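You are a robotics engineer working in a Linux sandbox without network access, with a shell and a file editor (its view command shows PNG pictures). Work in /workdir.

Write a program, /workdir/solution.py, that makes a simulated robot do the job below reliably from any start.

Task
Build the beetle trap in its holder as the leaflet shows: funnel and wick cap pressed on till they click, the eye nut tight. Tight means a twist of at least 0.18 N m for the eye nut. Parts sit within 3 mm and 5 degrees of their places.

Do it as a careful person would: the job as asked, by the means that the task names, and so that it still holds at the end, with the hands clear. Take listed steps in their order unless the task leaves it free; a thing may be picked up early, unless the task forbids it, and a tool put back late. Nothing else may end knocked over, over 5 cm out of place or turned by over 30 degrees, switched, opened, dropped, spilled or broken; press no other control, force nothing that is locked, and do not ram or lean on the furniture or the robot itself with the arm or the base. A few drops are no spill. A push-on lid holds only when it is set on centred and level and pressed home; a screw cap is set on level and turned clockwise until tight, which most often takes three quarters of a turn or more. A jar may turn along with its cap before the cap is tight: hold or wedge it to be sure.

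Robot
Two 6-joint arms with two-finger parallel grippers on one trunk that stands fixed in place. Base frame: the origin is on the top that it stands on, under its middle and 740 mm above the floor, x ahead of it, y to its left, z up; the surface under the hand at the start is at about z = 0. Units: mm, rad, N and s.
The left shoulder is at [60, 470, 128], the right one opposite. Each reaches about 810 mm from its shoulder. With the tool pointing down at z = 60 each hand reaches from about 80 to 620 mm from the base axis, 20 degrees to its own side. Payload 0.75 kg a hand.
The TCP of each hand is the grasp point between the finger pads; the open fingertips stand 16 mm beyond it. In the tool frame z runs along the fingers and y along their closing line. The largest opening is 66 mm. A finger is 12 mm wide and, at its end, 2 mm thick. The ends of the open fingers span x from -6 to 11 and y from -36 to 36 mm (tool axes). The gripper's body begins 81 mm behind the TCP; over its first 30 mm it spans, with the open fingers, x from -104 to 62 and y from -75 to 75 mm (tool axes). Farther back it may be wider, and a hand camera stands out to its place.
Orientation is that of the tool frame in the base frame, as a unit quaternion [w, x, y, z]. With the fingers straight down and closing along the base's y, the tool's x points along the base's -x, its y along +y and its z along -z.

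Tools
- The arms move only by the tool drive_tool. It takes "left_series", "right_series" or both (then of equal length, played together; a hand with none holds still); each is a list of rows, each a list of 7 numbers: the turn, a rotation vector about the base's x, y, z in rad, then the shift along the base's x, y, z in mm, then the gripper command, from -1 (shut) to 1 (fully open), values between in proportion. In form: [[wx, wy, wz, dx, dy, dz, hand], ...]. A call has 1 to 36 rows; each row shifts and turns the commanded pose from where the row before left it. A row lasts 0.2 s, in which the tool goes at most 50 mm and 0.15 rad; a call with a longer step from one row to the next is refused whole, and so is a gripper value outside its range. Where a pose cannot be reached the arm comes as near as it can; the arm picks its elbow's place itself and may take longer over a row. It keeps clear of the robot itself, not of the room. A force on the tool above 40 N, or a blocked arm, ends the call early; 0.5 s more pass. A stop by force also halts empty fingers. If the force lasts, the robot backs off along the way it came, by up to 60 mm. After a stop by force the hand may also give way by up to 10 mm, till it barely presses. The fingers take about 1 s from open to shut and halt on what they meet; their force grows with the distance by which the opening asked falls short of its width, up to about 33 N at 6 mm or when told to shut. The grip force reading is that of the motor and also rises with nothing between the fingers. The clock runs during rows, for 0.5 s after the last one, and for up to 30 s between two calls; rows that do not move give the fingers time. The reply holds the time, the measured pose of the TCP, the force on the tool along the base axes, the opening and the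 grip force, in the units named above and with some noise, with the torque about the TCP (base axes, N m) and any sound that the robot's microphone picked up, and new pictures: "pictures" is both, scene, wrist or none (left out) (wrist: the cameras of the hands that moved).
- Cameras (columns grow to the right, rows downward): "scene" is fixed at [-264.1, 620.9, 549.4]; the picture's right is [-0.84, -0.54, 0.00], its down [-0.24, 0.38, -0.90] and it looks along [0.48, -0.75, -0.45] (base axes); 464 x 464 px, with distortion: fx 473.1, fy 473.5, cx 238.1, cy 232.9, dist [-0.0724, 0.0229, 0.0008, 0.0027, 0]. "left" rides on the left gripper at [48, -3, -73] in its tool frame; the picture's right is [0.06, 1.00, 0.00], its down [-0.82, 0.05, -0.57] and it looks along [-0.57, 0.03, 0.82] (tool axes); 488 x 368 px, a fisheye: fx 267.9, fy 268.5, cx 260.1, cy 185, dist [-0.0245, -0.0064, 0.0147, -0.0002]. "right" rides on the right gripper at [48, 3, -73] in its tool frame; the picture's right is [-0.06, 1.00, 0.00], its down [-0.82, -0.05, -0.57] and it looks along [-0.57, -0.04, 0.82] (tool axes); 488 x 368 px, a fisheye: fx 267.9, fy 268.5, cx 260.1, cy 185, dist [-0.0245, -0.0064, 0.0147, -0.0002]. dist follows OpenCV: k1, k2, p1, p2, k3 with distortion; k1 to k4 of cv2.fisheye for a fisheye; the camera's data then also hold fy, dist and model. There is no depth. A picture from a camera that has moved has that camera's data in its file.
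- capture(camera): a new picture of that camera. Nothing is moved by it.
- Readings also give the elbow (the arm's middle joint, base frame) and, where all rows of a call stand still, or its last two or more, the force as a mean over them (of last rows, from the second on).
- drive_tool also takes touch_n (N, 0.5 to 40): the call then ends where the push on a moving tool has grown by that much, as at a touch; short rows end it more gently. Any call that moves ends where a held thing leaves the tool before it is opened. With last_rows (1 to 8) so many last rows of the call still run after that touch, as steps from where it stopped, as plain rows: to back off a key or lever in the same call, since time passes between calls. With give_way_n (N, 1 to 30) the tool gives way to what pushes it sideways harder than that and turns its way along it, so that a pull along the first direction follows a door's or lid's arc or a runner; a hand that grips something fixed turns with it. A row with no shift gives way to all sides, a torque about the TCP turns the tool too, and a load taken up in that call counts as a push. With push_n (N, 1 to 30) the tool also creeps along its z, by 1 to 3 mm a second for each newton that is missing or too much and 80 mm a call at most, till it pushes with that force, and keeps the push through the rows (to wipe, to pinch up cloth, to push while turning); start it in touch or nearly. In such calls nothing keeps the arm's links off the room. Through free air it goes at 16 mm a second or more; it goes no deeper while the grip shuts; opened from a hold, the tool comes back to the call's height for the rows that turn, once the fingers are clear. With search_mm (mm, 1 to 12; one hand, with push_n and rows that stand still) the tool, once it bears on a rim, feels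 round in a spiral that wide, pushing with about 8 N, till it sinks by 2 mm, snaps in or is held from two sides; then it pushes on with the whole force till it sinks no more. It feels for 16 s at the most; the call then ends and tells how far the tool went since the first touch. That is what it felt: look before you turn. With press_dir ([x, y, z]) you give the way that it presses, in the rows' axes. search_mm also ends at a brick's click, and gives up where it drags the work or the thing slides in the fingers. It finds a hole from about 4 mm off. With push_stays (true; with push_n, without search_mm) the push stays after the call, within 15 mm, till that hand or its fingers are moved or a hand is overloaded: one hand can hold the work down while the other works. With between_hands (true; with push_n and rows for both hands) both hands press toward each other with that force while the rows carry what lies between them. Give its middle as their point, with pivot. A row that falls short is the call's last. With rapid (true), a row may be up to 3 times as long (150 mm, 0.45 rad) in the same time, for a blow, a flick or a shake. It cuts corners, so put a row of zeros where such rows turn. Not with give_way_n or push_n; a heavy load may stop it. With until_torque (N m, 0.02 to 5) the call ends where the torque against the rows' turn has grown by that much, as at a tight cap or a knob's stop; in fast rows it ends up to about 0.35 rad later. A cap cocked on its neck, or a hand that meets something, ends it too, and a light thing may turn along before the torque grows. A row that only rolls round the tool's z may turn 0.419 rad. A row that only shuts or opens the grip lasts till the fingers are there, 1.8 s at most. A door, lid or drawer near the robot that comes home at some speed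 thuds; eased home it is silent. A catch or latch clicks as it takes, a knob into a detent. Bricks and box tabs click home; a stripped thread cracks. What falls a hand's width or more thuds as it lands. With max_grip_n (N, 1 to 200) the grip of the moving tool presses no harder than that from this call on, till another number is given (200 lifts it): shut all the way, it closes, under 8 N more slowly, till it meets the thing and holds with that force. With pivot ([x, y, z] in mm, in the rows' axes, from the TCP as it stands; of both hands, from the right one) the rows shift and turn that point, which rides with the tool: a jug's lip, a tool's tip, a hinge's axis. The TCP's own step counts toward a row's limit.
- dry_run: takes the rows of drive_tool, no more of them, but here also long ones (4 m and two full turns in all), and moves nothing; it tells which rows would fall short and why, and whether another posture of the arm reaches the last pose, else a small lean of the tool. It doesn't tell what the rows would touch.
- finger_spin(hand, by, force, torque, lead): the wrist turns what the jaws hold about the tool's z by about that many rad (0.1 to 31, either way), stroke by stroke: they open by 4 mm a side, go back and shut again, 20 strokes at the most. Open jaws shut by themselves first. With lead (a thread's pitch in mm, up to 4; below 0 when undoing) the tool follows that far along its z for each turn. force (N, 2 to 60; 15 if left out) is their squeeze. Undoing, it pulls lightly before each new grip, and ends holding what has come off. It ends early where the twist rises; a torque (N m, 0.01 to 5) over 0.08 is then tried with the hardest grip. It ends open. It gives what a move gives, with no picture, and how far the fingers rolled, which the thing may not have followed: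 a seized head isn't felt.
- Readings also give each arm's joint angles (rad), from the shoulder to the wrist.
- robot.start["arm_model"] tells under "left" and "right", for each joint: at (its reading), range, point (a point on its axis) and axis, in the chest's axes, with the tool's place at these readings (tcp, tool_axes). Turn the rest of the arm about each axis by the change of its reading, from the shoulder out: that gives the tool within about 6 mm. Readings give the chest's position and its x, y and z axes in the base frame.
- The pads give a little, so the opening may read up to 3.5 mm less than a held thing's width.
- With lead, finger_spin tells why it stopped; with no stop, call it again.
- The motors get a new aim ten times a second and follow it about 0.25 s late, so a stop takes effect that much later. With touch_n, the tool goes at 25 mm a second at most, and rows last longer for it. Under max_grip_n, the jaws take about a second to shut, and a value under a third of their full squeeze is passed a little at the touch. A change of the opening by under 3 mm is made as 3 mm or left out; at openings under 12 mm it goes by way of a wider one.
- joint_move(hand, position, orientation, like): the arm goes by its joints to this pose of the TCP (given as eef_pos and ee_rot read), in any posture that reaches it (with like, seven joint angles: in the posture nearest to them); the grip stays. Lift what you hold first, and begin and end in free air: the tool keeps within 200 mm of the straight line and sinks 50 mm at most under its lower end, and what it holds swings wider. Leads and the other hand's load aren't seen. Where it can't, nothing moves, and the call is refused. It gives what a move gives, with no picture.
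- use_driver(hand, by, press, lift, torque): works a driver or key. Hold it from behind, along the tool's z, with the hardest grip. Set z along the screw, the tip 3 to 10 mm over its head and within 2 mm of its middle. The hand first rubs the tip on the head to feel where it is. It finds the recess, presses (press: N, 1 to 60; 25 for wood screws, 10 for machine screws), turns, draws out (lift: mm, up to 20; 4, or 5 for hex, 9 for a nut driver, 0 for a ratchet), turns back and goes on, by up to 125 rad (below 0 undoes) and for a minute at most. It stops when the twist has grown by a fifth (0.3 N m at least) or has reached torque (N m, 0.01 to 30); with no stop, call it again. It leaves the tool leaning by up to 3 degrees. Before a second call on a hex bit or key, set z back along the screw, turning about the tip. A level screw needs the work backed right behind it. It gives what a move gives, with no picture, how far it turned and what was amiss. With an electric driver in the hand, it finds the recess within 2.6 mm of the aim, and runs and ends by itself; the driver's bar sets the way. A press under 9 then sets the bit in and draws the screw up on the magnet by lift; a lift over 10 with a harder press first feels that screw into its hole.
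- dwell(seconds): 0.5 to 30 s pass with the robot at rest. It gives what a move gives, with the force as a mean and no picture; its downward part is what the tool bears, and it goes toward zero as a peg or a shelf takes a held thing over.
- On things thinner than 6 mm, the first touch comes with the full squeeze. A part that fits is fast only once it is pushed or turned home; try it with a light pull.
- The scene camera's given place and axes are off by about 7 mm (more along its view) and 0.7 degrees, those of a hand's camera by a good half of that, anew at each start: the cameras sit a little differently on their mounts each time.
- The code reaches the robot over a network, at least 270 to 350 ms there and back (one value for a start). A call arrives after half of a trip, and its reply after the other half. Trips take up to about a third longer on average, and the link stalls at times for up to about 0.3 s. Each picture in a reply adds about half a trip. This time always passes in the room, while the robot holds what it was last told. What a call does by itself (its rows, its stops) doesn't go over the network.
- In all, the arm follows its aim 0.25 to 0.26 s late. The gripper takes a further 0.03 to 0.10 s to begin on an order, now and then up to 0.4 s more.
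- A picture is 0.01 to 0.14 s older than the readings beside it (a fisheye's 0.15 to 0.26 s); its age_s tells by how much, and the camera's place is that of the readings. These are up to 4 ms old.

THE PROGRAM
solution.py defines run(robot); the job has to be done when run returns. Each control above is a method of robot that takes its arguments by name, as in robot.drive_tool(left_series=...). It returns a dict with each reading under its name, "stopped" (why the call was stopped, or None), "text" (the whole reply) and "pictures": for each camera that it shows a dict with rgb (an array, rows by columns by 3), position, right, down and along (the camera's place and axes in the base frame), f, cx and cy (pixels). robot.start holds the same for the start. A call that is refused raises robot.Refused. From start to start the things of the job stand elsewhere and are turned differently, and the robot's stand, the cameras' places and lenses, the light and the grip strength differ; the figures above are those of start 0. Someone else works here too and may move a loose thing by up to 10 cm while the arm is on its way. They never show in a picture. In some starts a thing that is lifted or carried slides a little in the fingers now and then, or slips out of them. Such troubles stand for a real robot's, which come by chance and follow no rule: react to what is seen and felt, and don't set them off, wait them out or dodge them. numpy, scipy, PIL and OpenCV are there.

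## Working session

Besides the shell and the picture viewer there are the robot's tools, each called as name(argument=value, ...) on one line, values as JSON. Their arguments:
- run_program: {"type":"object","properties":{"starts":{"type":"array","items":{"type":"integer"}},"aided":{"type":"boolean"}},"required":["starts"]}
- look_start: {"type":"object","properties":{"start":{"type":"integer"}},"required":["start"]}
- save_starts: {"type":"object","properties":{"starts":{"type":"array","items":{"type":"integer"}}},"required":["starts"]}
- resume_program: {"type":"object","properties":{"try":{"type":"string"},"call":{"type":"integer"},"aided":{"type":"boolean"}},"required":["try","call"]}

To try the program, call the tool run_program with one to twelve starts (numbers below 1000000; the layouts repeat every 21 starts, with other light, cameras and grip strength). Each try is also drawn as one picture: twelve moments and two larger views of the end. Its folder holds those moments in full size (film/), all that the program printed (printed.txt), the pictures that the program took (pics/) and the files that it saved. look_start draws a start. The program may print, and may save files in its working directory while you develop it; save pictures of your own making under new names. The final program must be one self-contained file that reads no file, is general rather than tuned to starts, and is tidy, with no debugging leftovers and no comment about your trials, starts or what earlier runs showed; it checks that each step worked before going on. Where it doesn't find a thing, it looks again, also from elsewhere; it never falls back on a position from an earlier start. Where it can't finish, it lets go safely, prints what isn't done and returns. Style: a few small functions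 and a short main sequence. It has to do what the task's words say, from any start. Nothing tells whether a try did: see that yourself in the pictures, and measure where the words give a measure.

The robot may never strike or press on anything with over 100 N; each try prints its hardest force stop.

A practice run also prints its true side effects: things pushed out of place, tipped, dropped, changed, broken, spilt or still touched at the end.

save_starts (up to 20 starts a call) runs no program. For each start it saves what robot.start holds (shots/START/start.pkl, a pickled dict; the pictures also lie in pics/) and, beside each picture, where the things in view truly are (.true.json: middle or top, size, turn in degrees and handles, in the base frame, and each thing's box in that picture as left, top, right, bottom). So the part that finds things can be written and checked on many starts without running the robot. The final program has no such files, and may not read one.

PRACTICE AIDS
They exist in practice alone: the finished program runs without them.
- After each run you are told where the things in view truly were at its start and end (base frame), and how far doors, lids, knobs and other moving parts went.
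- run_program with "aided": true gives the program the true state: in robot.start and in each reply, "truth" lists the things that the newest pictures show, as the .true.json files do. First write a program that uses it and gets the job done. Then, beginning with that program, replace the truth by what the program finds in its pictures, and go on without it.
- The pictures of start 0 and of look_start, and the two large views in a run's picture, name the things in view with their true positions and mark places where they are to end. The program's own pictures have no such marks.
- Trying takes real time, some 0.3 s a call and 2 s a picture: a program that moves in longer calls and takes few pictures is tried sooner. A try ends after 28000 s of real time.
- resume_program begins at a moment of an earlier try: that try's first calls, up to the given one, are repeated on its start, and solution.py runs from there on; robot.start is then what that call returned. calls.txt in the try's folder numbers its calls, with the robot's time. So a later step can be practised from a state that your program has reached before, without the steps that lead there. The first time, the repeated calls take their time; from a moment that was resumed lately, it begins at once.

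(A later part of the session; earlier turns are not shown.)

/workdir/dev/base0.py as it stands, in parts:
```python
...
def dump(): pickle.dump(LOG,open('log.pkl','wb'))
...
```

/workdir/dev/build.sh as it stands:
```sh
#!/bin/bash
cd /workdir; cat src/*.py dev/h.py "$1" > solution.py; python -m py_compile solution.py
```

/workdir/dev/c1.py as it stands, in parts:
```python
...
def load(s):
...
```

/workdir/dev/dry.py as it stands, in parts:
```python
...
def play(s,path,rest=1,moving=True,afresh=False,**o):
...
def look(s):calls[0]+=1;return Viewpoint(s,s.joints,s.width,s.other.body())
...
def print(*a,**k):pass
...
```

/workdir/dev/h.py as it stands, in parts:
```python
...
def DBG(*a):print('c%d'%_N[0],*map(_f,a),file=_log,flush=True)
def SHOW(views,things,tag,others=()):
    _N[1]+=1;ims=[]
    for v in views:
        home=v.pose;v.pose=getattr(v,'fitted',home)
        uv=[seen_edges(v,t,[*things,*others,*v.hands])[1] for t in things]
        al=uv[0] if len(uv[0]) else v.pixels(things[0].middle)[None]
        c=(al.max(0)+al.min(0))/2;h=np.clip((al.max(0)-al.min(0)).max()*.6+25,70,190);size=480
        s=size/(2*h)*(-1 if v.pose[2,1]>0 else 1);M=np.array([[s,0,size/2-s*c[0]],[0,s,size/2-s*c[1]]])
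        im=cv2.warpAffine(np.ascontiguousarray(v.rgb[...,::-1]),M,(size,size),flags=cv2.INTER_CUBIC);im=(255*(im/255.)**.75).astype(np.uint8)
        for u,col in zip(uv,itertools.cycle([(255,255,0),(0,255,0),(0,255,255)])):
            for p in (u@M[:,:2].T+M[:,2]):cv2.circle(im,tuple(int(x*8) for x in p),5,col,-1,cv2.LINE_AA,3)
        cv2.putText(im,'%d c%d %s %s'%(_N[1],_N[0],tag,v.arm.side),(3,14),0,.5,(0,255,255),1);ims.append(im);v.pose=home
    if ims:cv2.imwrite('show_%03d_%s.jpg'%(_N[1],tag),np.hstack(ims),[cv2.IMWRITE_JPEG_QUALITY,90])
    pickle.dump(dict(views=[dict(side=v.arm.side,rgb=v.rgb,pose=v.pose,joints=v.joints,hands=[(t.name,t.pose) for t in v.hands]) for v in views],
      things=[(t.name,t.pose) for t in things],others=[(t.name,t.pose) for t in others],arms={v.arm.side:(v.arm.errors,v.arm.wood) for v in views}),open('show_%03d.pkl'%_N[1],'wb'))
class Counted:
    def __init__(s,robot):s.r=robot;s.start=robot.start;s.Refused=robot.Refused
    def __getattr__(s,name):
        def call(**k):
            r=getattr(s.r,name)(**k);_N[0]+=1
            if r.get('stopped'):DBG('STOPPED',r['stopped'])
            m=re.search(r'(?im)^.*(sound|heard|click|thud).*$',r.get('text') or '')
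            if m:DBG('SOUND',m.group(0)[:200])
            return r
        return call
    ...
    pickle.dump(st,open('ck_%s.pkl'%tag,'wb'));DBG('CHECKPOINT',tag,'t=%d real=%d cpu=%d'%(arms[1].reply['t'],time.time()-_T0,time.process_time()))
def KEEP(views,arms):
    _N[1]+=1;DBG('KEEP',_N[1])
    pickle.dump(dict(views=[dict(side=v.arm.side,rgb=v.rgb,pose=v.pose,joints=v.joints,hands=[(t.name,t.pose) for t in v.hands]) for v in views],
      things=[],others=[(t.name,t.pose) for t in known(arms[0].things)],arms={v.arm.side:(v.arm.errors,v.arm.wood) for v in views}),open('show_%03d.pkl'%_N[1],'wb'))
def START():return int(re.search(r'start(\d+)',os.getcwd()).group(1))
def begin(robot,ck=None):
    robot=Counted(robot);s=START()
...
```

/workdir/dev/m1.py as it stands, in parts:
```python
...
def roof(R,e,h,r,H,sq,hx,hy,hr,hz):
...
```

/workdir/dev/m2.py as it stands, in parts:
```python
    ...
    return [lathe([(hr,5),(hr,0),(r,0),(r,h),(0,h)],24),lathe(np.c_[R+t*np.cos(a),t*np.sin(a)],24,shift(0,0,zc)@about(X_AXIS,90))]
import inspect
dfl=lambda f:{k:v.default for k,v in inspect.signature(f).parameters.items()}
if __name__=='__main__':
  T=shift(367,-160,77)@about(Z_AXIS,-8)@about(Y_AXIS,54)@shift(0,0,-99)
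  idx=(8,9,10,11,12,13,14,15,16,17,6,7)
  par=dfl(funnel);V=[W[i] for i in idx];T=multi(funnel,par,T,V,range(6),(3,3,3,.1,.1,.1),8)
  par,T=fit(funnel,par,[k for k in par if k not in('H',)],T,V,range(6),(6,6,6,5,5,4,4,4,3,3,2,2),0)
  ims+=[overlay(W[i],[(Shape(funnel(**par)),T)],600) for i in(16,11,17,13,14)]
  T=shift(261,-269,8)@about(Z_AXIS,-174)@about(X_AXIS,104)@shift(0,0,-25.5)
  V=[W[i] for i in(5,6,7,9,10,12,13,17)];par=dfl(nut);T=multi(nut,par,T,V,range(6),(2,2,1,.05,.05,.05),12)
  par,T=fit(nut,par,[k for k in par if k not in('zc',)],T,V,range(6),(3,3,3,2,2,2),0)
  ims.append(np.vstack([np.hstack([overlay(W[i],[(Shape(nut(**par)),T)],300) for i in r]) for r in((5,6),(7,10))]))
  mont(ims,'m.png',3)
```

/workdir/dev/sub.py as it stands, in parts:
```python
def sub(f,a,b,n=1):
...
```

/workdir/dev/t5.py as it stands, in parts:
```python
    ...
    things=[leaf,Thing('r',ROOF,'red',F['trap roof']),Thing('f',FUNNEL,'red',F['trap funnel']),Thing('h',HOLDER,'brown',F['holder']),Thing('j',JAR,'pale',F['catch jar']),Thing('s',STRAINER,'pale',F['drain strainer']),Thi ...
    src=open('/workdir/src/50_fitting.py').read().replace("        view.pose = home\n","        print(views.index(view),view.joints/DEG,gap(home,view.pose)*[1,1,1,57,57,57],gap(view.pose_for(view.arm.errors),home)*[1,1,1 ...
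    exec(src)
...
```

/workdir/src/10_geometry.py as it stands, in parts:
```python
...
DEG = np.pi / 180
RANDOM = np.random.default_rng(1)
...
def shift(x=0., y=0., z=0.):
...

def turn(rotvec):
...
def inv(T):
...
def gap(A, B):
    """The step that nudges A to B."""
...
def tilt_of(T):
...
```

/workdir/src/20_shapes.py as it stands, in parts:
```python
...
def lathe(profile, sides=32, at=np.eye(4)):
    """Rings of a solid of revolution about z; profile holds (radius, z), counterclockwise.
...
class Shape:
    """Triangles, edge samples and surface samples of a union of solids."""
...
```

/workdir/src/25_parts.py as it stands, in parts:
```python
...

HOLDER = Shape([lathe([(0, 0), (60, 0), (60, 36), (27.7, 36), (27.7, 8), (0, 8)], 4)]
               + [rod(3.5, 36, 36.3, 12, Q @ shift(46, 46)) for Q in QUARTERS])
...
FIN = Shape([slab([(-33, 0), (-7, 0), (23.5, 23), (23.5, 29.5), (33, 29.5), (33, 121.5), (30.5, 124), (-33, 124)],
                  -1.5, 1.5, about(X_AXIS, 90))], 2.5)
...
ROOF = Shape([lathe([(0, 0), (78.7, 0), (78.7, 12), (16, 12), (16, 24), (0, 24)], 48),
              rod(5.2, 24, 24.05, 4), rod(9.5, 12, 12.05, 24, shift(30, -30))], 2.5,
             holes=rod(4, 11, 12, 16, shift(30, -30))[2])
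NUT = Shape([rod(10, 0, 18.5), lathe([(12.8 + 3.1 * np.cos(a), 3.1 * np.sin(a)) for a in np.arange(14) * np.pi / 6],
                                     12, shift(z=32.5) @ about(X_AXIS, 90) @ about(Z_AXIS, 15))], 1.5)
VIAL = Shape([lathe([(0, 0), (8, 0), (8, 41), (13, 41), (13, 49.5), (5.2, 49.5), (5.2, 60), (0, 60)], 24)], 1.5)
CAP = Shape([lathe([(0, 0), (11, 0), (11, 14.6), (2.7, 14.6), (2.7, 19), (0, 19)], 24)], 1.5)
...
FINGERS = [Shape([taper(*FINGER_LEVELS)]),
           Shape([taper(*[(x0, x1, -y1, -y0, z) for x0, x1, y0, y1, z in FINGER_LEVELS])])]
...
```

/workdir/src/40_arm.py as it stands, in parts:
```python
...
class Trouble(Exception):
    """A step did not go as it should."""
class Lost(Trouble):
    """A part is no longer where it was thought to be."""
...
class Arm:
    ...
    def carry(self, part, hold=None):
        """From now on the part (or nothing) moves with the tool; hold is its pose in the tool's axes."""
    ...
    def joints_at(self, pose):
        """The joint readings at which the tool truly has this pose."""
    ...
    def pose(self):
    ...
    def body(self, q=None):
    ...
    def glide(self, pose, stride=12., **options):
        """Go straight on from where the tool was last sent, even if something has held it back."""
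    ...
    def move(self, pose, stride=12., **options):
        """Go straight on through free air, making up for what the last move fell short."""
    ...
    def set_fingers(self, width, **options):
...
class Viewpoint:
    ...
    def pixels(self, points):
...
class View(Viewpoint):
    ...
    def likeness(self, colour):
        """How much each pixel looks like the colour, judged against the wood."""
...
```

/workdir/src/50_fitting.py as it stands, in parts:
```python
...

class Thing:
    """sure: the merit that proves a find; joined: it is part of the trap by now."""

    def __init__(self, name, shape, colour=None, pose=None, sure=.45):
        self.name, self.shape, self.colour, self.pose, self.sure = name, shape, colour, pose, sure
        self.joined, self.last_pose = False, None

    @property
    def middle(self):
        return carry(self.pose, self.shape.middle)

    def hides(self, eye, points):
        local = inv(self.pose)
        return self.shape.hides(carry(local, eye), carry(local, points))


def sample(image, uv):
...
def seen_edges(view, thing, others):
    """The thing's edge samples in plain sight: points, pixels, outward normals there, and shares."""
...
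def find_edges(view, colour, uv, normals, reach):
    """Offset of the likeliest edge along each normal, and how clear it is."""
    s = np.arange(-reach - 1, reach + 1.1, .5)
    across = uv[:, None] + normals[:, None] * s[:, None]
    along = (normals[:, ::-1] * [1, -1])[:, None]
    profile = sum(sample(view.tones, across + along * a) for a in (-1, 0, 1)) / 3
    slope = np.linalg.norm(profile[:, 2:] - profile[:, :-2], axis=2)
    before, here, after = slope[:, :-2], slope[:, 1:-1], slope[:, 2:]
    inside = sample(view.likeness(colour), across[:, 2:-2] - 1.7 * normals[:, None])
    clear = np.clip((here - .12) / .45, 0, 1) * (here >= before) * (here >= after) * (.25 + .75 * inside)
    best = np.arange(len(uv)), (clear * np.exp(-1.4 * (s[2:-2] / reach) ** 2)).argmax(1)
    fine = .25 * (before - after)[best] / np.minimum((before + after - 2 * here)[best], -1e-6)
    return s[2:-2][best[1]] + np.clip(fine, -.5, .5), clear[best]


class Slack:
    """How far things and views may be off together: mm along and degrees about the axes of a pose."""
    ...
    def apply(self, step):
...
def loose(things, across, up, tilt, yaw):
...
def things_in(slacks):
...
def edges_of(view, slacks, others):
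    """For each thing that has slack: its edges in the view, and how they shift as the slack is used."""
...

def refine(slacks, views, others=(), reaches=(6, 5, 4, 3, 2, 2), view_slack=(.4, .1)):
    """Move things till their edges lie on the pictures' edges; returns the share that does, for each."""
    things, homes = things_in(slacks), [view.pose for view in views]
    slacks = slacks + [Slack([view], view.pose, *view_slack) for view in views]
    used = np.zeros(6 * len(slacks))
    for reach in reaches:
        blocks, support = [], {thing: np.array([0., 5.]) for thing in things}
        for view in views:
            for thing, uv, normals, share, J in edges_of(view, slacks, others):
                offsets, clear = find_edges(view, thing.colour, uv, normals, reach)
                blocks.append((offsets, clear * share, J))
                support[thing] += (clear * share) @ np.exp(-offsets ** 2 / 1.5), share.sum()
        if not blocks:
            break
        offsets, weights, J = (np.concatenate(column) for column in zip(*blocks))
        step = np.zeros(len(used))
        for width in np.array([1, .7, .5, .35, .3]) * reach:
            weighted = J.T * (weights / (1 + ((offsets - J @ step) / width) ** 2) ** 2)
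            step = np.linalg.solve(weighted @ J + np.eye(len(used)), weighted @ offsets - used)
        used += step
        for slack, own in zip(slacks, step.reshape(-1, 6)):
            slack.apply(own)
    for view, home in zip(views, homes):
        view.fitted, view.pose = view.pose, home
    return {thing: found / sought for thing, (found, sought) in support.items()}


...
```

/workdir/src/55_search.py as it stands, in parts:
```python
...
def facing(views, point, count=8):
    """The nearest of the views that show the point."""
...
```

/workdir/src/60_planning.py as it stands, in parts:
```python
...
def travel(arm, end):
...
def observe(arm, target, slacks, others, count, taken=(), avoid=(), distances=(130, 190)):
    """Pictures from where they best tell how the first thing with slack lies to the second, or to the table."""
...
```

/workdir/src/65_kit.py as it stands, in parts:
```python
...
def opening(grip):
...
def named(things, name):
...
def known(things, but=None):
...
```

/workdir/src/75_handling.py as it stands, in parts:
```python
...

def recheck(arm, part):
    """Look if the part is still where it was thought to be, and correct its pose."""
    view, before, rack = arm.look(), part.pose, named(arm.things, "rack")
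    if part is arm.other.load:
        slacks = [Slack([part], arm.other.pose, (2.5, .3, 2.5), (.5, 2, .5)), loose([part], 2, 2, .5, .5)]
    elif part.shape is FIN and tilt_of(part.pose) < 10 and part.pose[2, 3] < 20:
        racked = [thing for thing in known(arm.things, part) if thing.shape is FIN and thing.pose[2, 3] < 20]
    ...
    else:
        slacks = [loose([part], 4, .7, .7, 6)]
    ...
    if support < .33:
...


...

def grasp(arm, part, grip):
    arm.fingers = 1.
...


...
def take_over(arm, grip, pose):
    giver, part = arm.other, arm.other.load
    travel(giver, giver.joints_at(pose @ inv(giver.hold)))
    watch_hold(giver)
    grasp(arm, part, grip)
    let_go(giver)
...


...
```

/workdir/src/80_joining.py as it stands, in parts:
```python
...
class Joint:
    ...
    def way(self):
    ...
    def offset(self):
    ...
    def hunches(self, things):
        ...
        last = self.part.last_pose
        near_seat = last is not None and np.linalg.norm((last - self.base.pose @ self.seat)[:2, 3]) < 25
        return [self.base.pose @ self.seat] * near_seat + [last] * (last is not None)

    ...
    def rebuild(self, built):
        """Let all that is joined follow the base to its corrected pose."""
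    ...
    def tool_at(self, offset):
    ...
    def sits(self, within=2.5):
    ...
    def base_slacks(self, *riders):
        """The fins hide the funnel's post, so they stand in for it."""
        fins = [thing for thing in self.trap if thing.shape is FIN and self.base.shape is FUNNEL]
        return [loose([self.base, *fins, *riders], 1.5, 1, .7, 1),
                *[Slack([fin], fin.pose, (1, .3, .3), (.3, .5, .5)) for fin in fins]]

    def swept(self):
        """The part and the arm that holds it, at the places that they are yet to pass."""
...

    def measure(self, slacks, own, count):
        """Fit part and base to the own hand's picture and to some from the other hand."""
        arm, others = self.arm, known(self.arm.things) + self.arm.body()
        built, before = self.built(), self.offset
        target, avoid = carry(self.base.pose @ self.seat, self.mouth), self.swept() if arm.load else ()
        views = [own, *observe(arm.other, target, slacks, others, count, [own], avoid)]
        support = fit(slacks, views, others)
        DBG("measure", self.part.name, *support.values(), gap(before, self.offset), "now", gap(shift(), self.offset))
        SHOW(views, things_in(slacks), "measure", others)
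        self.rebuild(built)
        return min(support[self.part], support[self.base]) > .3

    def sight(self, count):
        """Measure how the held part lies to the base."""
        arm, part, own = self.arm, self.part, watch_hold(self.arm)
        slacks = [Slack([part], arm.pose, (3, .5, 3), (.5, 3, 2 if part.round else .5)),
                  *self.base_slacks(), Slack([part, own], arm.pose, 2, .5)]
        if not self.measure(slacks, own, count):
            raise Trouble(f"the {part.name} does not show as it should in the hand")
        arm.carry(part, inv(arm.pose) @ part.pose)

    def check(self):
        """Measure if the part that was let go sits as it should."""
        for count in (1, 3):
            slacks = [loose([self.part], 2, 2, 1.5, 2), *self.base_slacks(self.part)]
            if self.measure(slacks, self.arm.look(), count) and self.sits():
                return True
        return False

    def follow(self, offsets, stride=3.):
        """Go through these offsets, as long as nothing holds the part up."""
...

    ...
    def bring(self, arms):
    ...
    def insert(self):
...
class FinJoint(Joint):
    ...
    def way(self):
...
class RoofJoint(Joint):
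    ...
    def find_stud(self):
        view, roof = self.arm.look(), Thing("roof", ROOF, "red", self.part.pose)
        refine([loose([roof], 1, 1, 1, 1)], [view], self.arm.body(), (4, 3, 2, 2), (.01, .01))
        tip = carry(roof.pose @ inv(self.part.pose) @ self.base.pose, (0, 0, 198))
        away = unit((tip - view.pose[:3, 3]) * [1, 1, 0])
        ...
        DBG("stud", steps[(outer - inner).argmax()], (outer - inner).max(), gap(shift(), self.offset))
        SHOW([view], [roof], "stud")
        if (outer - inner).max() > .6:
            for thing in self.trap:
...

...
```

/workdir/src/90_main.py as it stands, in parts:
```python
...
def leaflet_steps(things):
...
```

View /workdir/m.png

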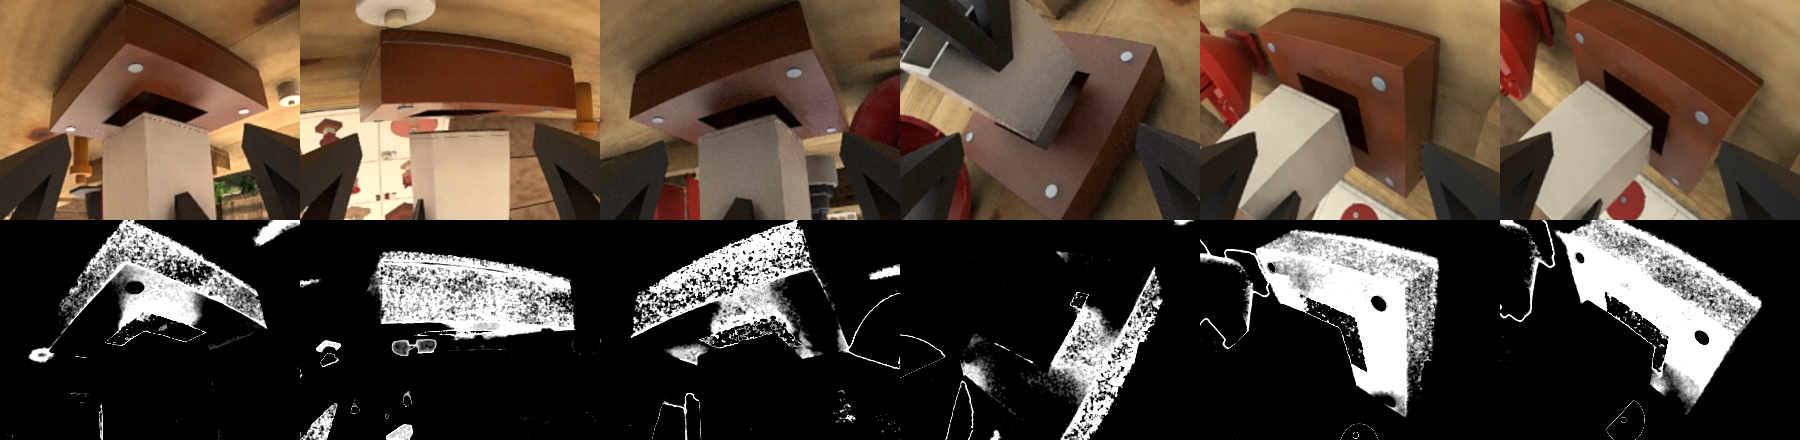

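```bash
cd /workdir && rm -rf /tmp/src_bak2 && cp -r src /tmp/src_bak2 && python - <<'E'
import sys;sys.path.insert(0,'dev')
from sub import sub
s=open('src/50_fitting.py').read()
i=s.index('def refine(')
s=s[:i]+'''Fit = collections.namedtuple("Fit", "score support poses")


def refine(slacks, views, others=(), reaches=(6, 5, 4, 3, 2, 2), view_slack=(.4, .1), guess=()):
    """Where the things' edges lie on the pictures' edges, setting out from a guess at the slack's use.

    support is the share of each thing's edges that was found; the score also counts the slack that was used.
    """
    things = things_in(slacks)
    homes = {member: member.pose for member in [*things, *views]}
    slacks = slacks + [Slack([view], view.pose, *view_slack) for view in views]
    used = np.r_[guess, np.zeros(6 * len(slacks) - len(guess))]
    for reach in reaches:
        use_slack(homes, slacks, used)
        blocks, counts = [], {thing: np.array([0., 5.]) for thing in things}
        for view in views:
            for thing, uv, normals, share, J in edges_of(view, slacks, others):
                offsets, clear = find_edges(view, thing.colour, uv, normals, reach)
                blocks.append((offsets, clear * share, J))
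                counts[thing] += (clear * share) @ np.exp(-offsets ** 2 / 1.5), share.sum()
        if not blocks:
            break
        offsets, weights, J = (np.concatenate(column) for column in zip(*blocks))
        step = np.zeros(len(used))
        for width in np.array([1, .7, .5, .35, .3]) * reach:
            weighted = J.T * (weights / (1 + ((offsets - J @ step) / width) ** 2) ** 2)
            step = np.linalg.solve(weighted @ J + np.eye(len(used)), weighted @ offsets - used)
        used = used + step
    use_slack(homes, slacks, used)
    result = Fit(sum(.4 * (found - .3 * sought) for found, sought in counts.values()) - used @ used / 2,
                 {thing: found / sought for thing, (found, sought) in counts.items()},
                 {member: member.pose for member in homes})
    use_slack(homes, [], [])
    return result


def use_slack(homes, slacks, used):
    for member, home in homes.items():
        member.pose = home
    for slack, own in zip(slacks, np.reshape(used, (-1, 6))):
        slack.apply(own)


def fit(slacks, views, others, tries=4, enough=.62, view_slack=(1.2, .25)):
    """The best of several refinements: two from where the things are thought to be, the rest from farther off."""
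    first = things_in(slacks)[0]
    moves_first = np.repeat([first in slack.members and not set(views) & set(slack.members) for slack in slacks], 6)
    best = refine(slacks, views, others, (4, 3, 3, 2, 2), view_slack)
    for attempt in range(tries):
        guess = moves_first * RANDOM.normal(size=len(moves_first)) * min(.4 * attempt, 2)
        trial = refine(slacks, views, others, (12, 9, 7, 5, 4, 3, 2, 2), view_slack, guess)
        best = max(best, trial, key=lambda f: f.score)
        if best.support[first] > enough:
            break
    return best


def adopt(result):
    for thing in result.support:
        thing.pose = result.poses[thing]
'''
s=s.replace('''    inside = sample(view.likeness(colour), across[:, 2:-2] - 1.7 * normals[:, None])
''','''    inside = 1 if colour == GLOSSY else sample(view.likeness(colour), across[:, 2:-2] - 1.7 * normals[:, None])
''').replace('class Thing:','GLOSSY = "brown"\n\n\nclass Thing:')
open('src/50_fitting.py','w').write(s)
E
cat dev/sub.py; grep -n "refine(\|fit(" src/*.py | grep -v "^src/50\|misfit"
```

```text
def sub(f,a,b,n=1):
    f='/workdir/src/'+f if '/' not in f else f
    s=open(f).read();assert s.count(a)>=1,(f,a);open(f,'w').write(s.replace(a,b) if n==0 else s.replace(a,b,n))
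src/55_search.py:88:            support = refine([loose([trial], 6, .5, .5, 10)], facing(views, trial.middle), others)[trial]
src/70_finding.py:77:    way = np.argmax([refine([loose([way], .5, .1, .1, .3)], views, [tops], (3, 2))[way] for way in ways])
src/70_finding.py:110:    support = fit([loose([trial], 3, 1, 1, 3)], facing(views, trial.middle), known(things, part), 3, .5, (.6, .15))
src/75_handling.py:141:    support = fit(slacks, [view], known(arm.things), view_slack=(.2, .05))[part]
src/75_handling.py:154:    stayed = refine([Slack([still], arm.pose, (1.5, .5, 1.5), (.5, 1.5, .5))], [view], others)[still]
src/75_handling.py:155:    moved = stayed < .6 and fit([Slack([slid], arm.pose, (7, .5, 7), (.5, 10, 4))], [view], others, 10)[slid]
src/80_joining.py:72:        support = fit(slacks, views, others)
src/80_joining.py:198:        refine([loose([roof], 1, 1, 1, 1)], [view], self.arm.body(), (4, 3, 2, 2), (.01, .01))
src/82_nut.py:27:        support = fit(slacks, [view], known(self.arm.things), tries=8, enough=.45)
```

```bash
cd /workdir && df -h . | tail -1; du -sh runs; ls runs/031_start28/pics | head -8; ls runs/031_start28/pics | tail -3; cat runs/031_start28/pics/$(ls runs/031_start28/pics | grep json | tail -1) | head -c 700; echo; grep -c capture runs/031_start28/calls.txt; tail -2 runs/031_start28/calls.txt; cat dev/mkworld.py
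```

```text
/dev/vda        252G  2.9G   79G   4% /
1.3G	runs
000_left.json
000_left.png
000_right.json
000_right.png
000_scene.json
000_scene.png
007_left.json
007_left.png
581_left.png
584_left.json
584_left.png
{"position": [190.2, 106.0, 350.9], "right": [-0.3034, 0.3339, -0.8924], "down": [0.6422, 0.7635, 0.0673], "along": [0.704, -0.5527, -0.4461], "f": 267.9, "cx": 260.1, "cy": 185.0, "fy": 268.5, "dist": [-0.0245, -0.0064, 0.0147, -0.0002], "model": "fisheye", "age_s": 0.202}
113
530 1741.6 s drive_tool
531 1743.5 s drive_tool
exec(open('/workdir/dev/lib.py').read())
for s in eval(sys.argv[1]):
    arms,views,truth=load_survey(s);things=set_up(arms[0].robot)[1];msg=[]
    DBG=lambda *a:msg.append('%s %d'%(a[1][:5],100*a[2]))
    find_all(views,things);print(s,*msg,[t.name for t in things if t.pose is None],sep=' | ',flush=True)
    pickle.dump(dict(things={t.name:t.pose for t in things},errors=[a.errors for a in arms],wood=[a.wood for a in arms]),open(f'data/world{s}.pkl','wb'))
```

```bash
cd /workdir && python - <<'E'
import sys,re;sys.path.insert(0,'dev')
from sub import sub
sub('55_search.py','''            support = refine([loose([trial], 6, .5, .5, 10)], facing(views, trial.middle), others)[trial]
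            best = max(best, (np.sqrt(score * support), trial.pose), key=lambda b: b[0])''',
'''            result = refine([loose([trial], 6, .5, .5, 10)], facing(views, trial.middle), others)
            best = max(best, (np.sqrt(score * result.support[trial]), result.poses[trial]), key=lambda b: b[0])''')
sub('70_finding.py','views, [tops], (3, 2))[way] for way in ways])','views, [tops], (3, 2)).score for way in ways])')
sub('70_finding.py','''    support = fit([loose([trial], 3, 1, 1, 3)], facing(views, trial.middle), known(things, part), 3, .5, (.6, .15))
    DBG("hunch", part.name, support[trial], trial.pose[:3, 3])
    if support[trial] > part.sure:
        part.pose = trial.pose
    return support[trial] > part.sure''','''    result = fit([loose([trial], 3, 1, 1, 3)], facing(views, trial.middle), known(things, part), 3, .5, (.6, .15))
    if result.support[trial] > part.sure:
        part.pose = result.poses[trial]
    return result.support[trial] > part.sure''')
sub('50_fitting.py','min(.4 * attempt, 2)','min(.4 * attempt, 3)')
s=open('src/75_handling.py').read()
i,j=s.index('def recheck('),s.index('def grasp(')
s=s[:i]+'''def spinning(part):
    """Neither the table nor the fingers keep a round part from turning about its axis."""
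    return Slack([part], part.pose, 0, (0, 0, {NUT: 10, ROOF: 2}.get(part.shape, 0)))


def in_hand(arm):
    """How the load may have slid between the pads."""
    return [Slack([arm.load], arm.pose, (3, .5, 3), (.5, 3, .5)), spinning(arm.load)]


def is_racked(thing):
    return thing.shape is FIN and tilt_of(thing.pose) < 10 and thing.pose[2, 3] < 20


def recheck(arm, part):
    """Look if the part is still where it was thought to be, and correct its pose."""
    if part is arm.other.load:
        slacks = [*in_hand(arm.other), loose([part], 2, 2, .5, .5)]
    elif is_racked(part):
        slacks = [Slack([part], part.pose, (1, .3, .1), (1, .2, .3)),
                  loose([part, named(arm.things, "rack"), *filter(is_racked, known(arm.things, part))], 3, 1, .3, 1.5)]
    else:
        slacks = [loose([part], 4, .7, .7, 6), spinning(part)]
    result = fit(slacks, [arm.look()], known(arm.things), 6, view_slack=(.2, .05))
    if result.support[part] < .33:
        raise Trouble("the handover failed") if arm.other.load else Lost(part, "is not where it was")
    adopt(result)


def watch_hold(arm):
    """Correct the hold by what the own camera shows of it."""
    result = fit(in_hand(arm), [arm.look()], known(arm.things) + arm.body(), 6, view_slack=(.4, .1))
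    if result.support[arm.load] > .33:
        arm.carry(arm.load, inv(arm.pose) @ result.poses[arm.load])


'''+s[j:]
open('src/75_handling.py','w').write(s)
sub('75_handling.py','''    travel(giver, giver.joints_at(pose @ inv(giver.hold)))
    watch_hold(giver)
''','''    travel(giver, giver.joints_at(pose @ inv(giver.hold)))
''')
sub('75_handling.py','''    recheck(arm, part)
    arm.set_fingers(opening(grip))''','''    planned = part.pose
    recheck(arm, part)
    if part.round:
        grip = grip._replace(pose=turn([0, 0, -gap(shift(), inv(planned) @ part.pose)[5]]) @ grip.pose)
    arm.set_fingers(opening(grip))''')
s=open('src/80_joining.py').read()
i,j=s.index('    def measure('),s.index('    def follow(')
s=s[:i]+'''    def measure(self, slacks, own, count):
        """Fit part and base to the own hand's picture and to some from the other hand."""
        arm, others, built = self.arm, known(self.arm.things) + self.arm.body(), self.built()
        target, avoid = carry(self.base.pose @ self.seat, self.mouth), self.swept() if arm.load else ()
        result = fit(slacks, [own, *observe(arm.other, target, slacks, others, count, [own], avoid)], others, 10)
        if min(result.support[self.part], result.support[self.base]) < .25:
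            return False
        adopt(result)
        self.rebuild(built)
        DBG("measured", self.part.name, gap(shift(), self.offset))
        return True

    def sight(self, count):
        """Measure how the held part lies to the base."""
        arm, part, own = self.arm, self.part, self.arm.look()
        if not self.measure([*in_hand(arm), *self.base_slacks(), Slack([part, own], arm.pose, 2, .5)], own, count):
            raise Trouble(f"the {part.name} does not show as it should in the hand")
        arm.carry(part, inv(arm.pose) @ part.pose)

    def check(self):
        """Measure if the part that was let go sits as it should."""
        for count in (1, 3):
            slacks = [loose([self.part], 1.5, 1.5, 1, 1.5), spinning(self.part), *self.base_slacks(self.part)]
            if self.measure(slacks, self.arm.look(), count) and self.sits():
                return True
        return False

'''+s[j:]
open('src/80_joining.py','w').write(s)
sub('80_joining.py','''        near_seat = last is not None and np.linalg.norm((last - self.base.pose @ self.seat)[:2, 3]) < 25
        return [self.base.pose @ self.seat] * near_seat + [last] * (last is not None)''','''        if last is None:
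            return []
        seat = self.base.pose @ self.seat
        return [seat, last] if np.linalg.norm((last - seat)[:2, 3]) < 25 else [last]''')
sub('80_joining.py','''        return [loose([self.base, *fins, *riders], 1.5, 1, .7, 1),''','''        return [loose([self.base, *fins, *riders], 1.5, 1, .25 if self.base.shape is HOLDER else .6, 1),''')
sub('80_joining.py','''        view, roof = self.arm.look(), Thing("roof", ROOF, "red", self.part.pose)
        refine([loose([roof], 1, 1, 1, 1)], [view], self.arm.body(), (4, 3, 2, 2), (.01, .01))
        tip = carry(roof.pose @ inv(self.part.pose) @ self.base.pose, (0, 0, 198))''','''        view, roof = self.arm.look(), self.part
        seen = refine([loose([roof], 1, 1, 1, 1)], [view], self.arm.body(), (4, 3, 2, 2), (.01, .01)).poses[roof]
        tip = carry(seen @ inv(roof.pose) @ self.base.pose, (0, 0, 198))''')
sub('80_joining.py','''        SHOW([view], [roof], "stud")
''','')
sub('82_nut.py','''        support = fit(slacks, [view], known(self.arm.things), tries=8, enough=.45)
        DBG("eye", *support.values(), gap(shift(), self.offset))
        SHOW([view], [self.part, self.base], "eye")
        self.rebuild(built)
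        if min(support.values()) < .25:
            raise Trouble("the nut does not show on the stud")''','''        result = fit(slacks, [view], known(self.arm.things), 8, .45)
        if min(result.support.values()) < .25:
            raise Trouble("the nut does not show on the stud")
        adopt(result)
        self.rebuild(built)
        DBG("eye", gap(shift(), self.offset))''')
sub('20_shapes.py','''HOLDER = Shape([lathe([(0, 0), (60, 0), (60, 36), (27.7, 36), (27.7, 8), (0, 8)], 4)]''','''HOLDER = Shape([lathe([(0, 0), (60, 0), (60, 8), (59.9, 8), (59.9, 36), (27.7, 36), (27.7, 8), (0, 8)], 4)]''')
h=open('dev/h.py').read()
i,j=h.index('def SHOW('),h.index('class Counted')
h=h[:i]+'''import inspect
_TRUTH={};_EST={};_THINGS=[]
_NAMES={'jar':'catch jar','strainer':'drain strainer','fin':'trap fin','roof':'trap roof','vial':'lure vial','funnel':'trap funnel','nut':'eye nut','cap':'wick cap','rack':'fin rack','leaflet':'trap leaflet'}
_SHAPES={v:k for k,v in list(globals().items()) if isinstance(v,Shape)}|{FINGERS[0]:'FINGERS[0]',FINGERS[1]:'FINGERS[1]'}
def truth_of(name,mid):
    c=_TRUTH.get(_NAMES.get(name.split()[0]),(0,[]))
    return min(c[1],key=lambda t:np.linalg.norm(t['centre']-mid),default=None) if c[0]>=_N[0]-8 else None
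def terr(t,pose):
    mid=carry(pose,t.shape.middle);tr=truth_of(t.name,mid)
    if not tr:return ''
    yaw=(np.arctan2(pose[1,0],pose[0,0])/DEG-tr['yaw']+45)%90-45 if tr['tilt']<12 and t.shape not in(VIAL,CAP) else 0
    return 'E<%.0f %.0f %.0f t%.0f y%.0f>'%(*(mid-tr['centre']),tilt_of(pose)-tr['tilt'],yaw)
def draw_fit(views,things,others,poses,label,size=480):
    homes={m:m.pose for m in poses};ims=[]
    for m in poses:m.pose=poses[m]
    for v in views:
        uv=[seen_edges(v,t,[*things,*others,*v.hands])[1] for t in things]
        al=uv[0] if len(uv[0]) else v.pixels(things[0].middle)[None]
        c=(al.max(0)+al.min(0))/2;h=np.clip((al.max(0)-al.min(0)).max()*.6+25,70,190)
        s=size/(2*h)*(-1 if v.pose[2,1]>0 else 1);M=np.array([[s,0,size/2-s*c[0]],[0,s,size/2-s*c[1]]])
        im=cv2.warpAffine(np.ascontiguousarray(v.rgb[...,::-1]),M,(size,size),flags=cv2.INTER_CUBIC);im=(255*(im/255.)**.75).astype(np.uint8)
        for u,col in zip(uv,itertools.cycle([(255,255,0),(0,255,0),(0,255,255)])):
            for p in (u@M[:,:2].T+M[:,2]):cv2.circle(im,tuple(int(x*8) for x in p),5,col,-1,cv2.LINE_AA,3)
        cv2.putText(im,'%s %s'%(label,v.arm.side),(3,14),0,.5,(0,255,255),1);ims.append(im)
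    for m in poses:m.pose=homes[m]
    return ims
def pack(views,things):
    T=lambda t:(t.name,_SHAPES.get(t.shape),t.colour,t.pose)
    return dict(things=[T(t) for t in things],views=[dict(side=v.arm.side,rgb=v.rgb,pose=v.pose,joints=v.joints,masked=v.masked,hands=[T(t) for t in v.hands]) for v in views],
      arms={v.arm.side:(v.arm.errors,v.arm.wood,v.arm.lens.__dict__,v.arm.mount) for v in views},truth=_TRUTH,call=_N[0])
_fit=fit
def fit(slacks,views,others,*a,**k):
    c0=time.process_time();r=_fit(slacks,views,others,*a,**k);c0=time.process_time()-c0;_N[1]+=1
    st=inspect.stack(0);tag=st[2 if st[1].function=='measure' else 1].function;things=things_in(slacks);al=list(dict.fromkeys([*things,*others]));mem=[*al,*views]
    pickle.dump(pack(views,al)|dict(tag=tag,args=(a,k),others=[al.index(t) for t in others],slacks=[([mem.index(m) for m in s.members],s.axes,s.sizes) for s in slacks],result={mem.index(m):p for m,p in r.poses.items()}),open('show_%03d.pkl'%_N[1],'wb'))
    ims=draw_fit(views,things,others,r.poses,'%d c%d %s'%(_N[1],_N[0],tag))
    if ims:cv2.imwrite('show_%03d_%s.jpg'%(_N[1],tag),np.hstack(ims),[cv2.IMWRITE_JPEG_QUALITY,90])
    M=lambda t,p:p@shift(*t.shape.middle)
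    DBG('#%d'%_N[1],tag,things[0].name,*['%d'%(100*s) for s in r.support.values()],gap(M(things[0],things[0].pose),M(things[0],r.poses[things[0]])),*[terr(t,r.poses[t]) for t in things[:2]],'%ds'%c0)
    return r
'''+h[j:]
h=h.replace('''            if r.get('stopped'):''','''            if r.get('truth') and name=='capture':
                new={}
                for t in r['truth']:new.setdefault(t['name'],[]).append(t)
                _TRUTH.update({k:(_N[0],v) for k,v in new.items()})
                pickle.dump((_N[0],r['truth'],{t.name:t.pose for t in _THINGS}),open('truth.pkl','ab'))
                for t in known(_THINGS):
                    if t.name in _NAMES and _TRUTH.get(_NAMES[t.name],(0,))[0]==_N[0]:
                        tr=truth_of(t.name,t.middle);d=tr['centre']-t.middle
                        if np.linalg.norm(d-_EST.get(t.name,0))>12 and np.linalg.norm(d)>12:DBG('EVENT',t.name,'truly off by',d,'tilt',tr['tilt'])
                        _EST[t.name]=d
            if r.get('stopped'):''')
i,j=h.index('def KEEP('),h.index('def START')
h=h[:i]+'''def KEEP(views,arms):
    _N[1]+=1;DBG('KEEP',_N[1]);pickle.dump(pack(views,known(arms[0].things)),open('show_%03d.pkl'%_N[1],'wb'))
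_set_up=set_up
def set_up(robot):
    arms,things=_set_up(robot);_THINGS[:]=things;return arms,things
'''+h[j:]
open('dev/h.py','w').write(h)
E
grep -n SHOW src/*.py; sed -n '/^def begin/,/^_play/p' dev/h.py | head -12; python - <<'E'
import pickle,glob
for f in sorted(glob.glob('/workdir/data/s*/start.pkl'))[:4]:
    p=pickle.load(open(f,'rb'))['pictures']['left'];print(f,p['f'],p['cx'],p['cy'],p['dist'],p['rgb'].shape)
E
```

```text
def begin(robot,ck=None):
    robot=Counted(robot);s=START()
    if ck:
        live=robot.start;robot.start=pickle.load(open('/workdir/data/s0/start.pkl','rb'))
    arms,things=set_up(robot)
    if ck:
        st=pickle.load(open('/workdir/runs/'+ck,'rb'));_N[0]=st['n']
        for t in things:t.pose=st['things'].get(t.name);t.joined=t.name in st.get('joined',())
        for a,d in zip(arms,st['arms']):
            for k in _KEEP:
                if k!='lens' and k in d:setattr(a,k,d[k])
            if 'aim' not in d:
/workdir/data/s0/start.pkl 267.9 260.1 185.0 [-0.0245 -0.0064  0.0147 -0.0002] (368, 488, 3)
/workdir/data/s1/start.pkl 267.9 260.1 185.0 [-0.0245 -0.0064  0.0147 -0.0002] (368, 488, 3)
/workdir/data/s10/start.pkl 267.9 260.1 185.0 [-0.0245 -0.0064  0.0147 -0.0002] (368, 488, 3)
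/workdir/data/s11/start.pkl 267.9 260.1 185.0 [-0.0245 -0.0064  0.0147 -0.0002] (368, 488, 3)Traceback (most recent call last):
  File "<stdin>", line 122, in <module>
  File "/workdir/dev/sub.py", line 3, in sub
    s=open(f).read();assert s.count(a)>=1,(f,a);open(f,'w').write(s.replace(a,b) if n==0 else s.replace(a,b,n))
                            ^^^^^^^^^^^^^
AssertionError: ('/workdir/src/20_shapes.py', 'HOLDER = Shape([lathe([(0, 0), (60, 0), (60, 36), (27.7, 36), (27.7, 8), (0, 8)], 4)]')
```

```bash
cd /workdir && grep -n "^HOLDER" src/*.py; diff <(cat /tmp/src_bak2/*.py) <(cat src/*.py) | grep -c '^[<>]'; python - <<'E'
import json,glob
for r in ('031_start21','031_start28','031_start33'):
    print(json.load(open(f'/workdir/runs/{r}/pics/000_left.json')))
E
```

```text
src/25_parts.py:5:HOLDER = Shape([lathe([(0, 0), (60, 0), (60, 36), (27.7, 36), (27.7, 8), (0, 8)], 4)]
188
{'position': [299.3, 69.8, 295.1], 'right': [-0.0591, 0.9981, 0.0144], 'down': [0.8217, 0.0404, 0.5685], 'along': [0.5669, 0.0455, -0.8226], 'f': 267.9, 'cx': 260.1, 'cy': 185.0, 'fy': 268.5, 'dist': [-0.0245, -0.0064, 0.0147, -0.0002], 'model': 'fisheye', 'age_s': 0.18}
{'position': [230.7, 80.6, 353.7], 'right': [-0.06, 0.9981, 0.0114], 'down': [0.82, 0.0428, 0.5707], 'along': [0.5691, 0.0436, -0.8211], 'f': 267.9, 'cx': 260.1, 'cy': 185.0, 'fy': 268.5, 'dist': [-0.0245, -0.0064, 0.0147, -0.0002], 'model': 'fisheye', 'age_s': 0.217}
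{'position': [348.9, 468.6, 334.7], 'right': [-0.0579, 0.9984, 0.0024], 'down': [0.8237, 0.0463, 0.5652], 'along': [0.5641, 0.0348, -0.825], 'f': 267.9, 'cx': 260.1, 'cy': 185.0, 'fy': 268.5, 'dist': [-0.0245, -0.0064, 0.0147, -0.0002], 'model': 'fisheye', 'age_s': 0.172}
```

```bash
cd /workdir && python - <<'E'
import sys,re;sys.path.insert(0,'dev')
from sub import sub
sub('25_parts.py','''HOLDER = Shape([lathe([(0, 0), (60, 0), (60, 36), (27.7, 36), (27.7, 8), (0, 8)], 4)]''','''HOLDER = Shape([lathe([(0, 0), (60, 0), (60, 8), (59.9, 8), (59.9, 36), (27.7, 36), (27.7, 8), (0, 8)], 4)]''')
h=open('dev/h.py').read()
i,j=h.index('def SHOW('),h.index('class Counted')
h=h[:i]+'''import inspect
_TRUTH={};_EST={};_THINGS=[]
_NAMES={'jar':'catch jar','strainer':'drain strainer','fin':'trap fin','roof':'trap roof','vial':'lure vial','funnel':'trap funnel','nut':'eye nut','cap':'wick cap','rack':'fin rack','leaflet':'trap leaflet'}
_SHAPES={v:k for k,v in list(globals().items()) if isinstance(v,Shape)}|{FINGERS[0]:'FINGERS[0]',FINGERS[1]:'FINGERS[1]'}
def truth_of(name,mid,age=8):
    c=_TRUTH.get(_NAMES.get(name.split()[0]),(0,[]))
    return min(c[1],key=lambda t:np.linalg.norm(t['centre']-mid),default=None) if c[0]>=_N[0]-age else None
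def terr(t,pose):
    mid=carry(pose,t.shape.middle);tr=truth_of(t.name,mid)
    if not tr:return ''
    yaw=(np.arctan2(pose[1,0],pose[0,0])/DEG-tr['yaw']+45)%90-45 if tr['tilt']<12 and t.shape not in(VIAL,CAP) else 0
    return 'E<%.0f %.0f %.0f t%.0f y%.0f>'%(*(mid-tr['centre']),tilt_of(pose)-tr['tilt'],yaw)
def draw_fit(views,things,others,poses,label,size=480):
    homes={m:m.pose for m in poses};ims=[]
    for m in poses:m.pose=poses[m]
    for v in views:
        uv=[seen_edges(v,t,[*things,*others,*v.hands])[1] for t in things]
        al=uv[0] if len(uv[0]) else v.pixels(things[0].middle)[None]
        c=(al.max(0)+al.min(0))/2;h=np.clip((al.max(0)-al.min(0)).max()*.6+25,70,190)
        s=size/(2*h)*(-1 if v.pose[2,1]>0 else 1);M=np.array([[s,0,size/2-s*c[0]],[0,s,size/2-s*c[1]]])
        im=cv2.warpAffine(np.ascontiguousarray(v.rgb[...,::-1]),M,(size,size),flags=cv2.INTER_CUBIC);im=(255*(im/255.)**.75).astype(np.uint8)
        for u,col in zip(uv,itertools.cycle([(255,255,0),(0,255,0),(0,255,255)])):
            for p in (u@M[:,:2].T+M[:,2]):cv2.circle(im,tuple(int(x*8) for x in p),5,col,-1,cv2.LINE_AA,3)
        cv2.putText(im,'%s %s'%(label,v.arm.side),(3,14),0,.5,(0,255,255),1);ims.append(im)
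    for m in poses:m.pose=homes[m]
    return ims
def pack(views,things):
    T=lambda t:(t.name,_SHAPES.get(t.shape),t.colour,t.pose)
    return dict(things=[T(t) for t in things],views=[dict(side=v.arm.side,rgb=v.rgb,pose=v.pose,joints=v.joints,masked=v.masked,hands=[T(t) for t in v.hands]) for v in views],
      arms={v.arm.side:(v.arm.errors,v.arm.wood) for v in views},truth=_TRUTH,call=_N[0])
_fit=fit
def fit(slacks,views,others,*a,**k):
    c0=time.process_time();r=_fit(slacks,views,others,*a,**k);c0=time.process_time()-c0;_N[1]+=1
    st=inspect.stack(0);tag=st[2 if st[1].function=='measure' else 1].function;things=things_in(slacks);al=list(dict.fromkeys([*things,*others]));mem=[*al,*views]
    pickle.dump(pack(views,al)|dict(tag=tag,args=(a,k),others=[al.index(t) for t in others],slacks=[([mem.index(m) for m in s.members],s.axes,s.sizes) for s in slacks],result={mem.index(m):p for m,p in r.poses.items()}),open('show_%03d.pkl'%_N[1],'wb'))
    ims=draw_fit(views,things,others,r.poses,'%d c%d %s'%(_N[1],_N[0],tag))
    if ims:cv2.imwrite('show_%03d_%s.jpg'%(_N[1],tag),np.hstack(ims),[cv2.IMWRITE_JPEG_QUALITY,90])
    M=lambda t,p:p@shift(*t.shape.middle)
    DBG('#%d'%_N[1],tag,things[0].name,*['%d'%(100*s) for s in r.support.values()],gap(M(things[0],things[0].pose),M(things[0],r.poses[things[0]])),*[terr(t,r.poses[t]) for t in things[:2]],'%ds'%c0)
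    return r
'''+h[j:]
h=h.replace('''            if r.get('stopped'):''','''            if r.get('truth') and name=='capture':
                new={}
                for t in r['truth']:new.setdefault(t['name'],[]).append(t)
                _TRUTH.update({k:(_N[0],v) for k,v in new.items()})
                pickle.dump((_N[0],r['truth'],{t.name:t.pose for t in _THINGS}),open('truth.pkl','ab'))
                for t in known(_THINGS):
                    tr=t.name in _NAMES and truth_of(t.name,t.middle,0)
                    if tr:
                        d=tr['centre']-t.middle
                        if np.linalg.norm(d-_EST.get(t.name,0))>12 and np.linalg.norm(d)>12:DBG('EVENT',t.name,'truly off by',d,'tilt',tr['tilt'])
                        _EST[t.name]=d
            if r.get('stopped'):''')
i,j=h.index('def KEEP('),h.index('def START')
h=h[:i]+'''def KEEP(views,arms):
    _N[1]+=1;DBG('KEEP',_N[1]);pickle.dump(pack(views,known(arms[0].things)),open('show_%03d.pkl'%_N[1],'wb'))
_set_up=set_up
def set_up(robot):
    arms,things=_set_up(robot);_THINGS[:]=things;return arms,things
'''+h[j:]
open('dev/h.py','w').write(h)
E
cat > dev/y1.py <<'E'
def spiral_feel(j,miss):
    arm=j.arm
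    for k in range(14):
        if j.offset[2,3]<j.entry-2:return k
        r=.9*np.sqrt(k+1);a=2.4*k
        arm.glide(j.tool_at(shift(miss[0]+r*np.cos(a),miss[1]+r*np.sin(a),j.entry-4)),3.)
        DBG('feel',k,gap(shift(),j.offset),arm.reply[arm.side+'_wrist_force'])
    return -1
def run(robot):
    try:
        arms,things=begin(robot,'031_start21/ck_found.pkl');j=leaflet_steps(things)[0]
        j.bring(arms);arm=j.arm
        for method,miss in [(m,x) for x in ((2,0),(-2,-2),(0,3)) for m in ('search','feel')]:
            arm.move(j.tool_at(j.way[0]),6.);j.sight(2);DBG('TRY',method,miss)
            j.follow([shift(*miss,j.entry+h) for h in (9,6,3)])
            arm.move(j.tool_at(shift(*miss,j.entry-(1 if method=='search' else 4))),3.);DBG('touch',gap(shift(),j.offset),arm.reply[arm.side+'_wrist_force'])
            if method=='search':
                t=arm.reply['t'];arm.play([],rest=4,push_n=5,search_mm=5,press_dir=[0,0,-1]);DBG(arm.reply['t']-t,arm.reply['text'][:700].replace('\n',' | '))
            else:DBG('felt',spiral_feel(j,miss))
            DBG('after',gap(shift(),j.offset),arm.reply[arm.side+'_wrist_force']);j.sight(1)
            o=j.offset
            for h in (10,20,35):
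                if h>o[2,3]:arm.move(j.tool_at(shift(z=h-o[2,3])@o),8.)
    except Exception:DBG(traceback.format_exc())
E
dev/build.sh dev/y1.py
```

```text
(no output)
```

resume_program(try="031_start21", call=56, aided=true)

```text
start 21: the program ran to its end; ended at 460 s after 147 calls; force stops 0; side effects: bt jar is still touched; picture: runs/032_start21/film.png
truly, at the start (base frame, mm): catch jar middle [63.0, 135.0, 38.0], turned 152.0 degrees; drain strainer middle [400.0, 70.0, 29.0], turned 140.0 degrees; trap fin middle [269.0, 228.0, 70.0], turned -9.0 degrees; trap fin middle [261.0, 183.0, 70.0], turned -9.0 degrees; trap fin middle [254.0, 139.0, 70.0], turned -9.0 degrees; trap fin middle [247.0, 94.0, 70.0], turned -9.0 degrees; trap roof middle [361.0, -419.0, 12.0], turned 63.0 degrees; lure vial middle [365.0, 201.0, 30.0], turned -74.0 degrees; trap funnel middle [372.0, -161.0, 77.0], turned 162.0 degrees; eye nut middle [265.0, -270.0, 8.0], turned -174.0 degrees; wick cap middle [201.0, -330.0, 10.0], turned -147.0 degrees; fin rack middle [234.0, 165.0, 22.0], turned -99.0 degrees; trap leaflet middle [624.0, -81.0, 133.0], turned -90.0 degrees
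truly, at the end (base frame, mm): catch jar middle [286.0, -38.0, 76.0], turned -91.0 degrees; drain strainer middle [400.0, 70.0, 29.0], turned 140.0 degrees; trap fin middle [269.0, 228.0, 70.0], turned -9.0 degrees; trap fin middle [261.0, 183.0, 70.0], turned -9.0 degrees; trap fin middle [254.0, 139.0, 70.0], turned -9.0 degrees; trap fin middle [247.0, 94.0, 70.0], turned -9.0 degrees; trap roof middle [361.0, -419.0, 12.0], turned 63.0 degrees; lure vial middle [365.0, 201.0, 30.0], turned -74.0 degrees; trap funnel middle [372.0, -161.0, 77.0], turned 162.0 degrees; wick cap middle [201.0, -330.0, 10.0], turned -147.0 degrees; fin rack middle [234.0, 165.0, 22.0], turned -99.0 degrees; trap leaflet middle [624.0, -81.0, 133.0], turned -90.0 degrees
```

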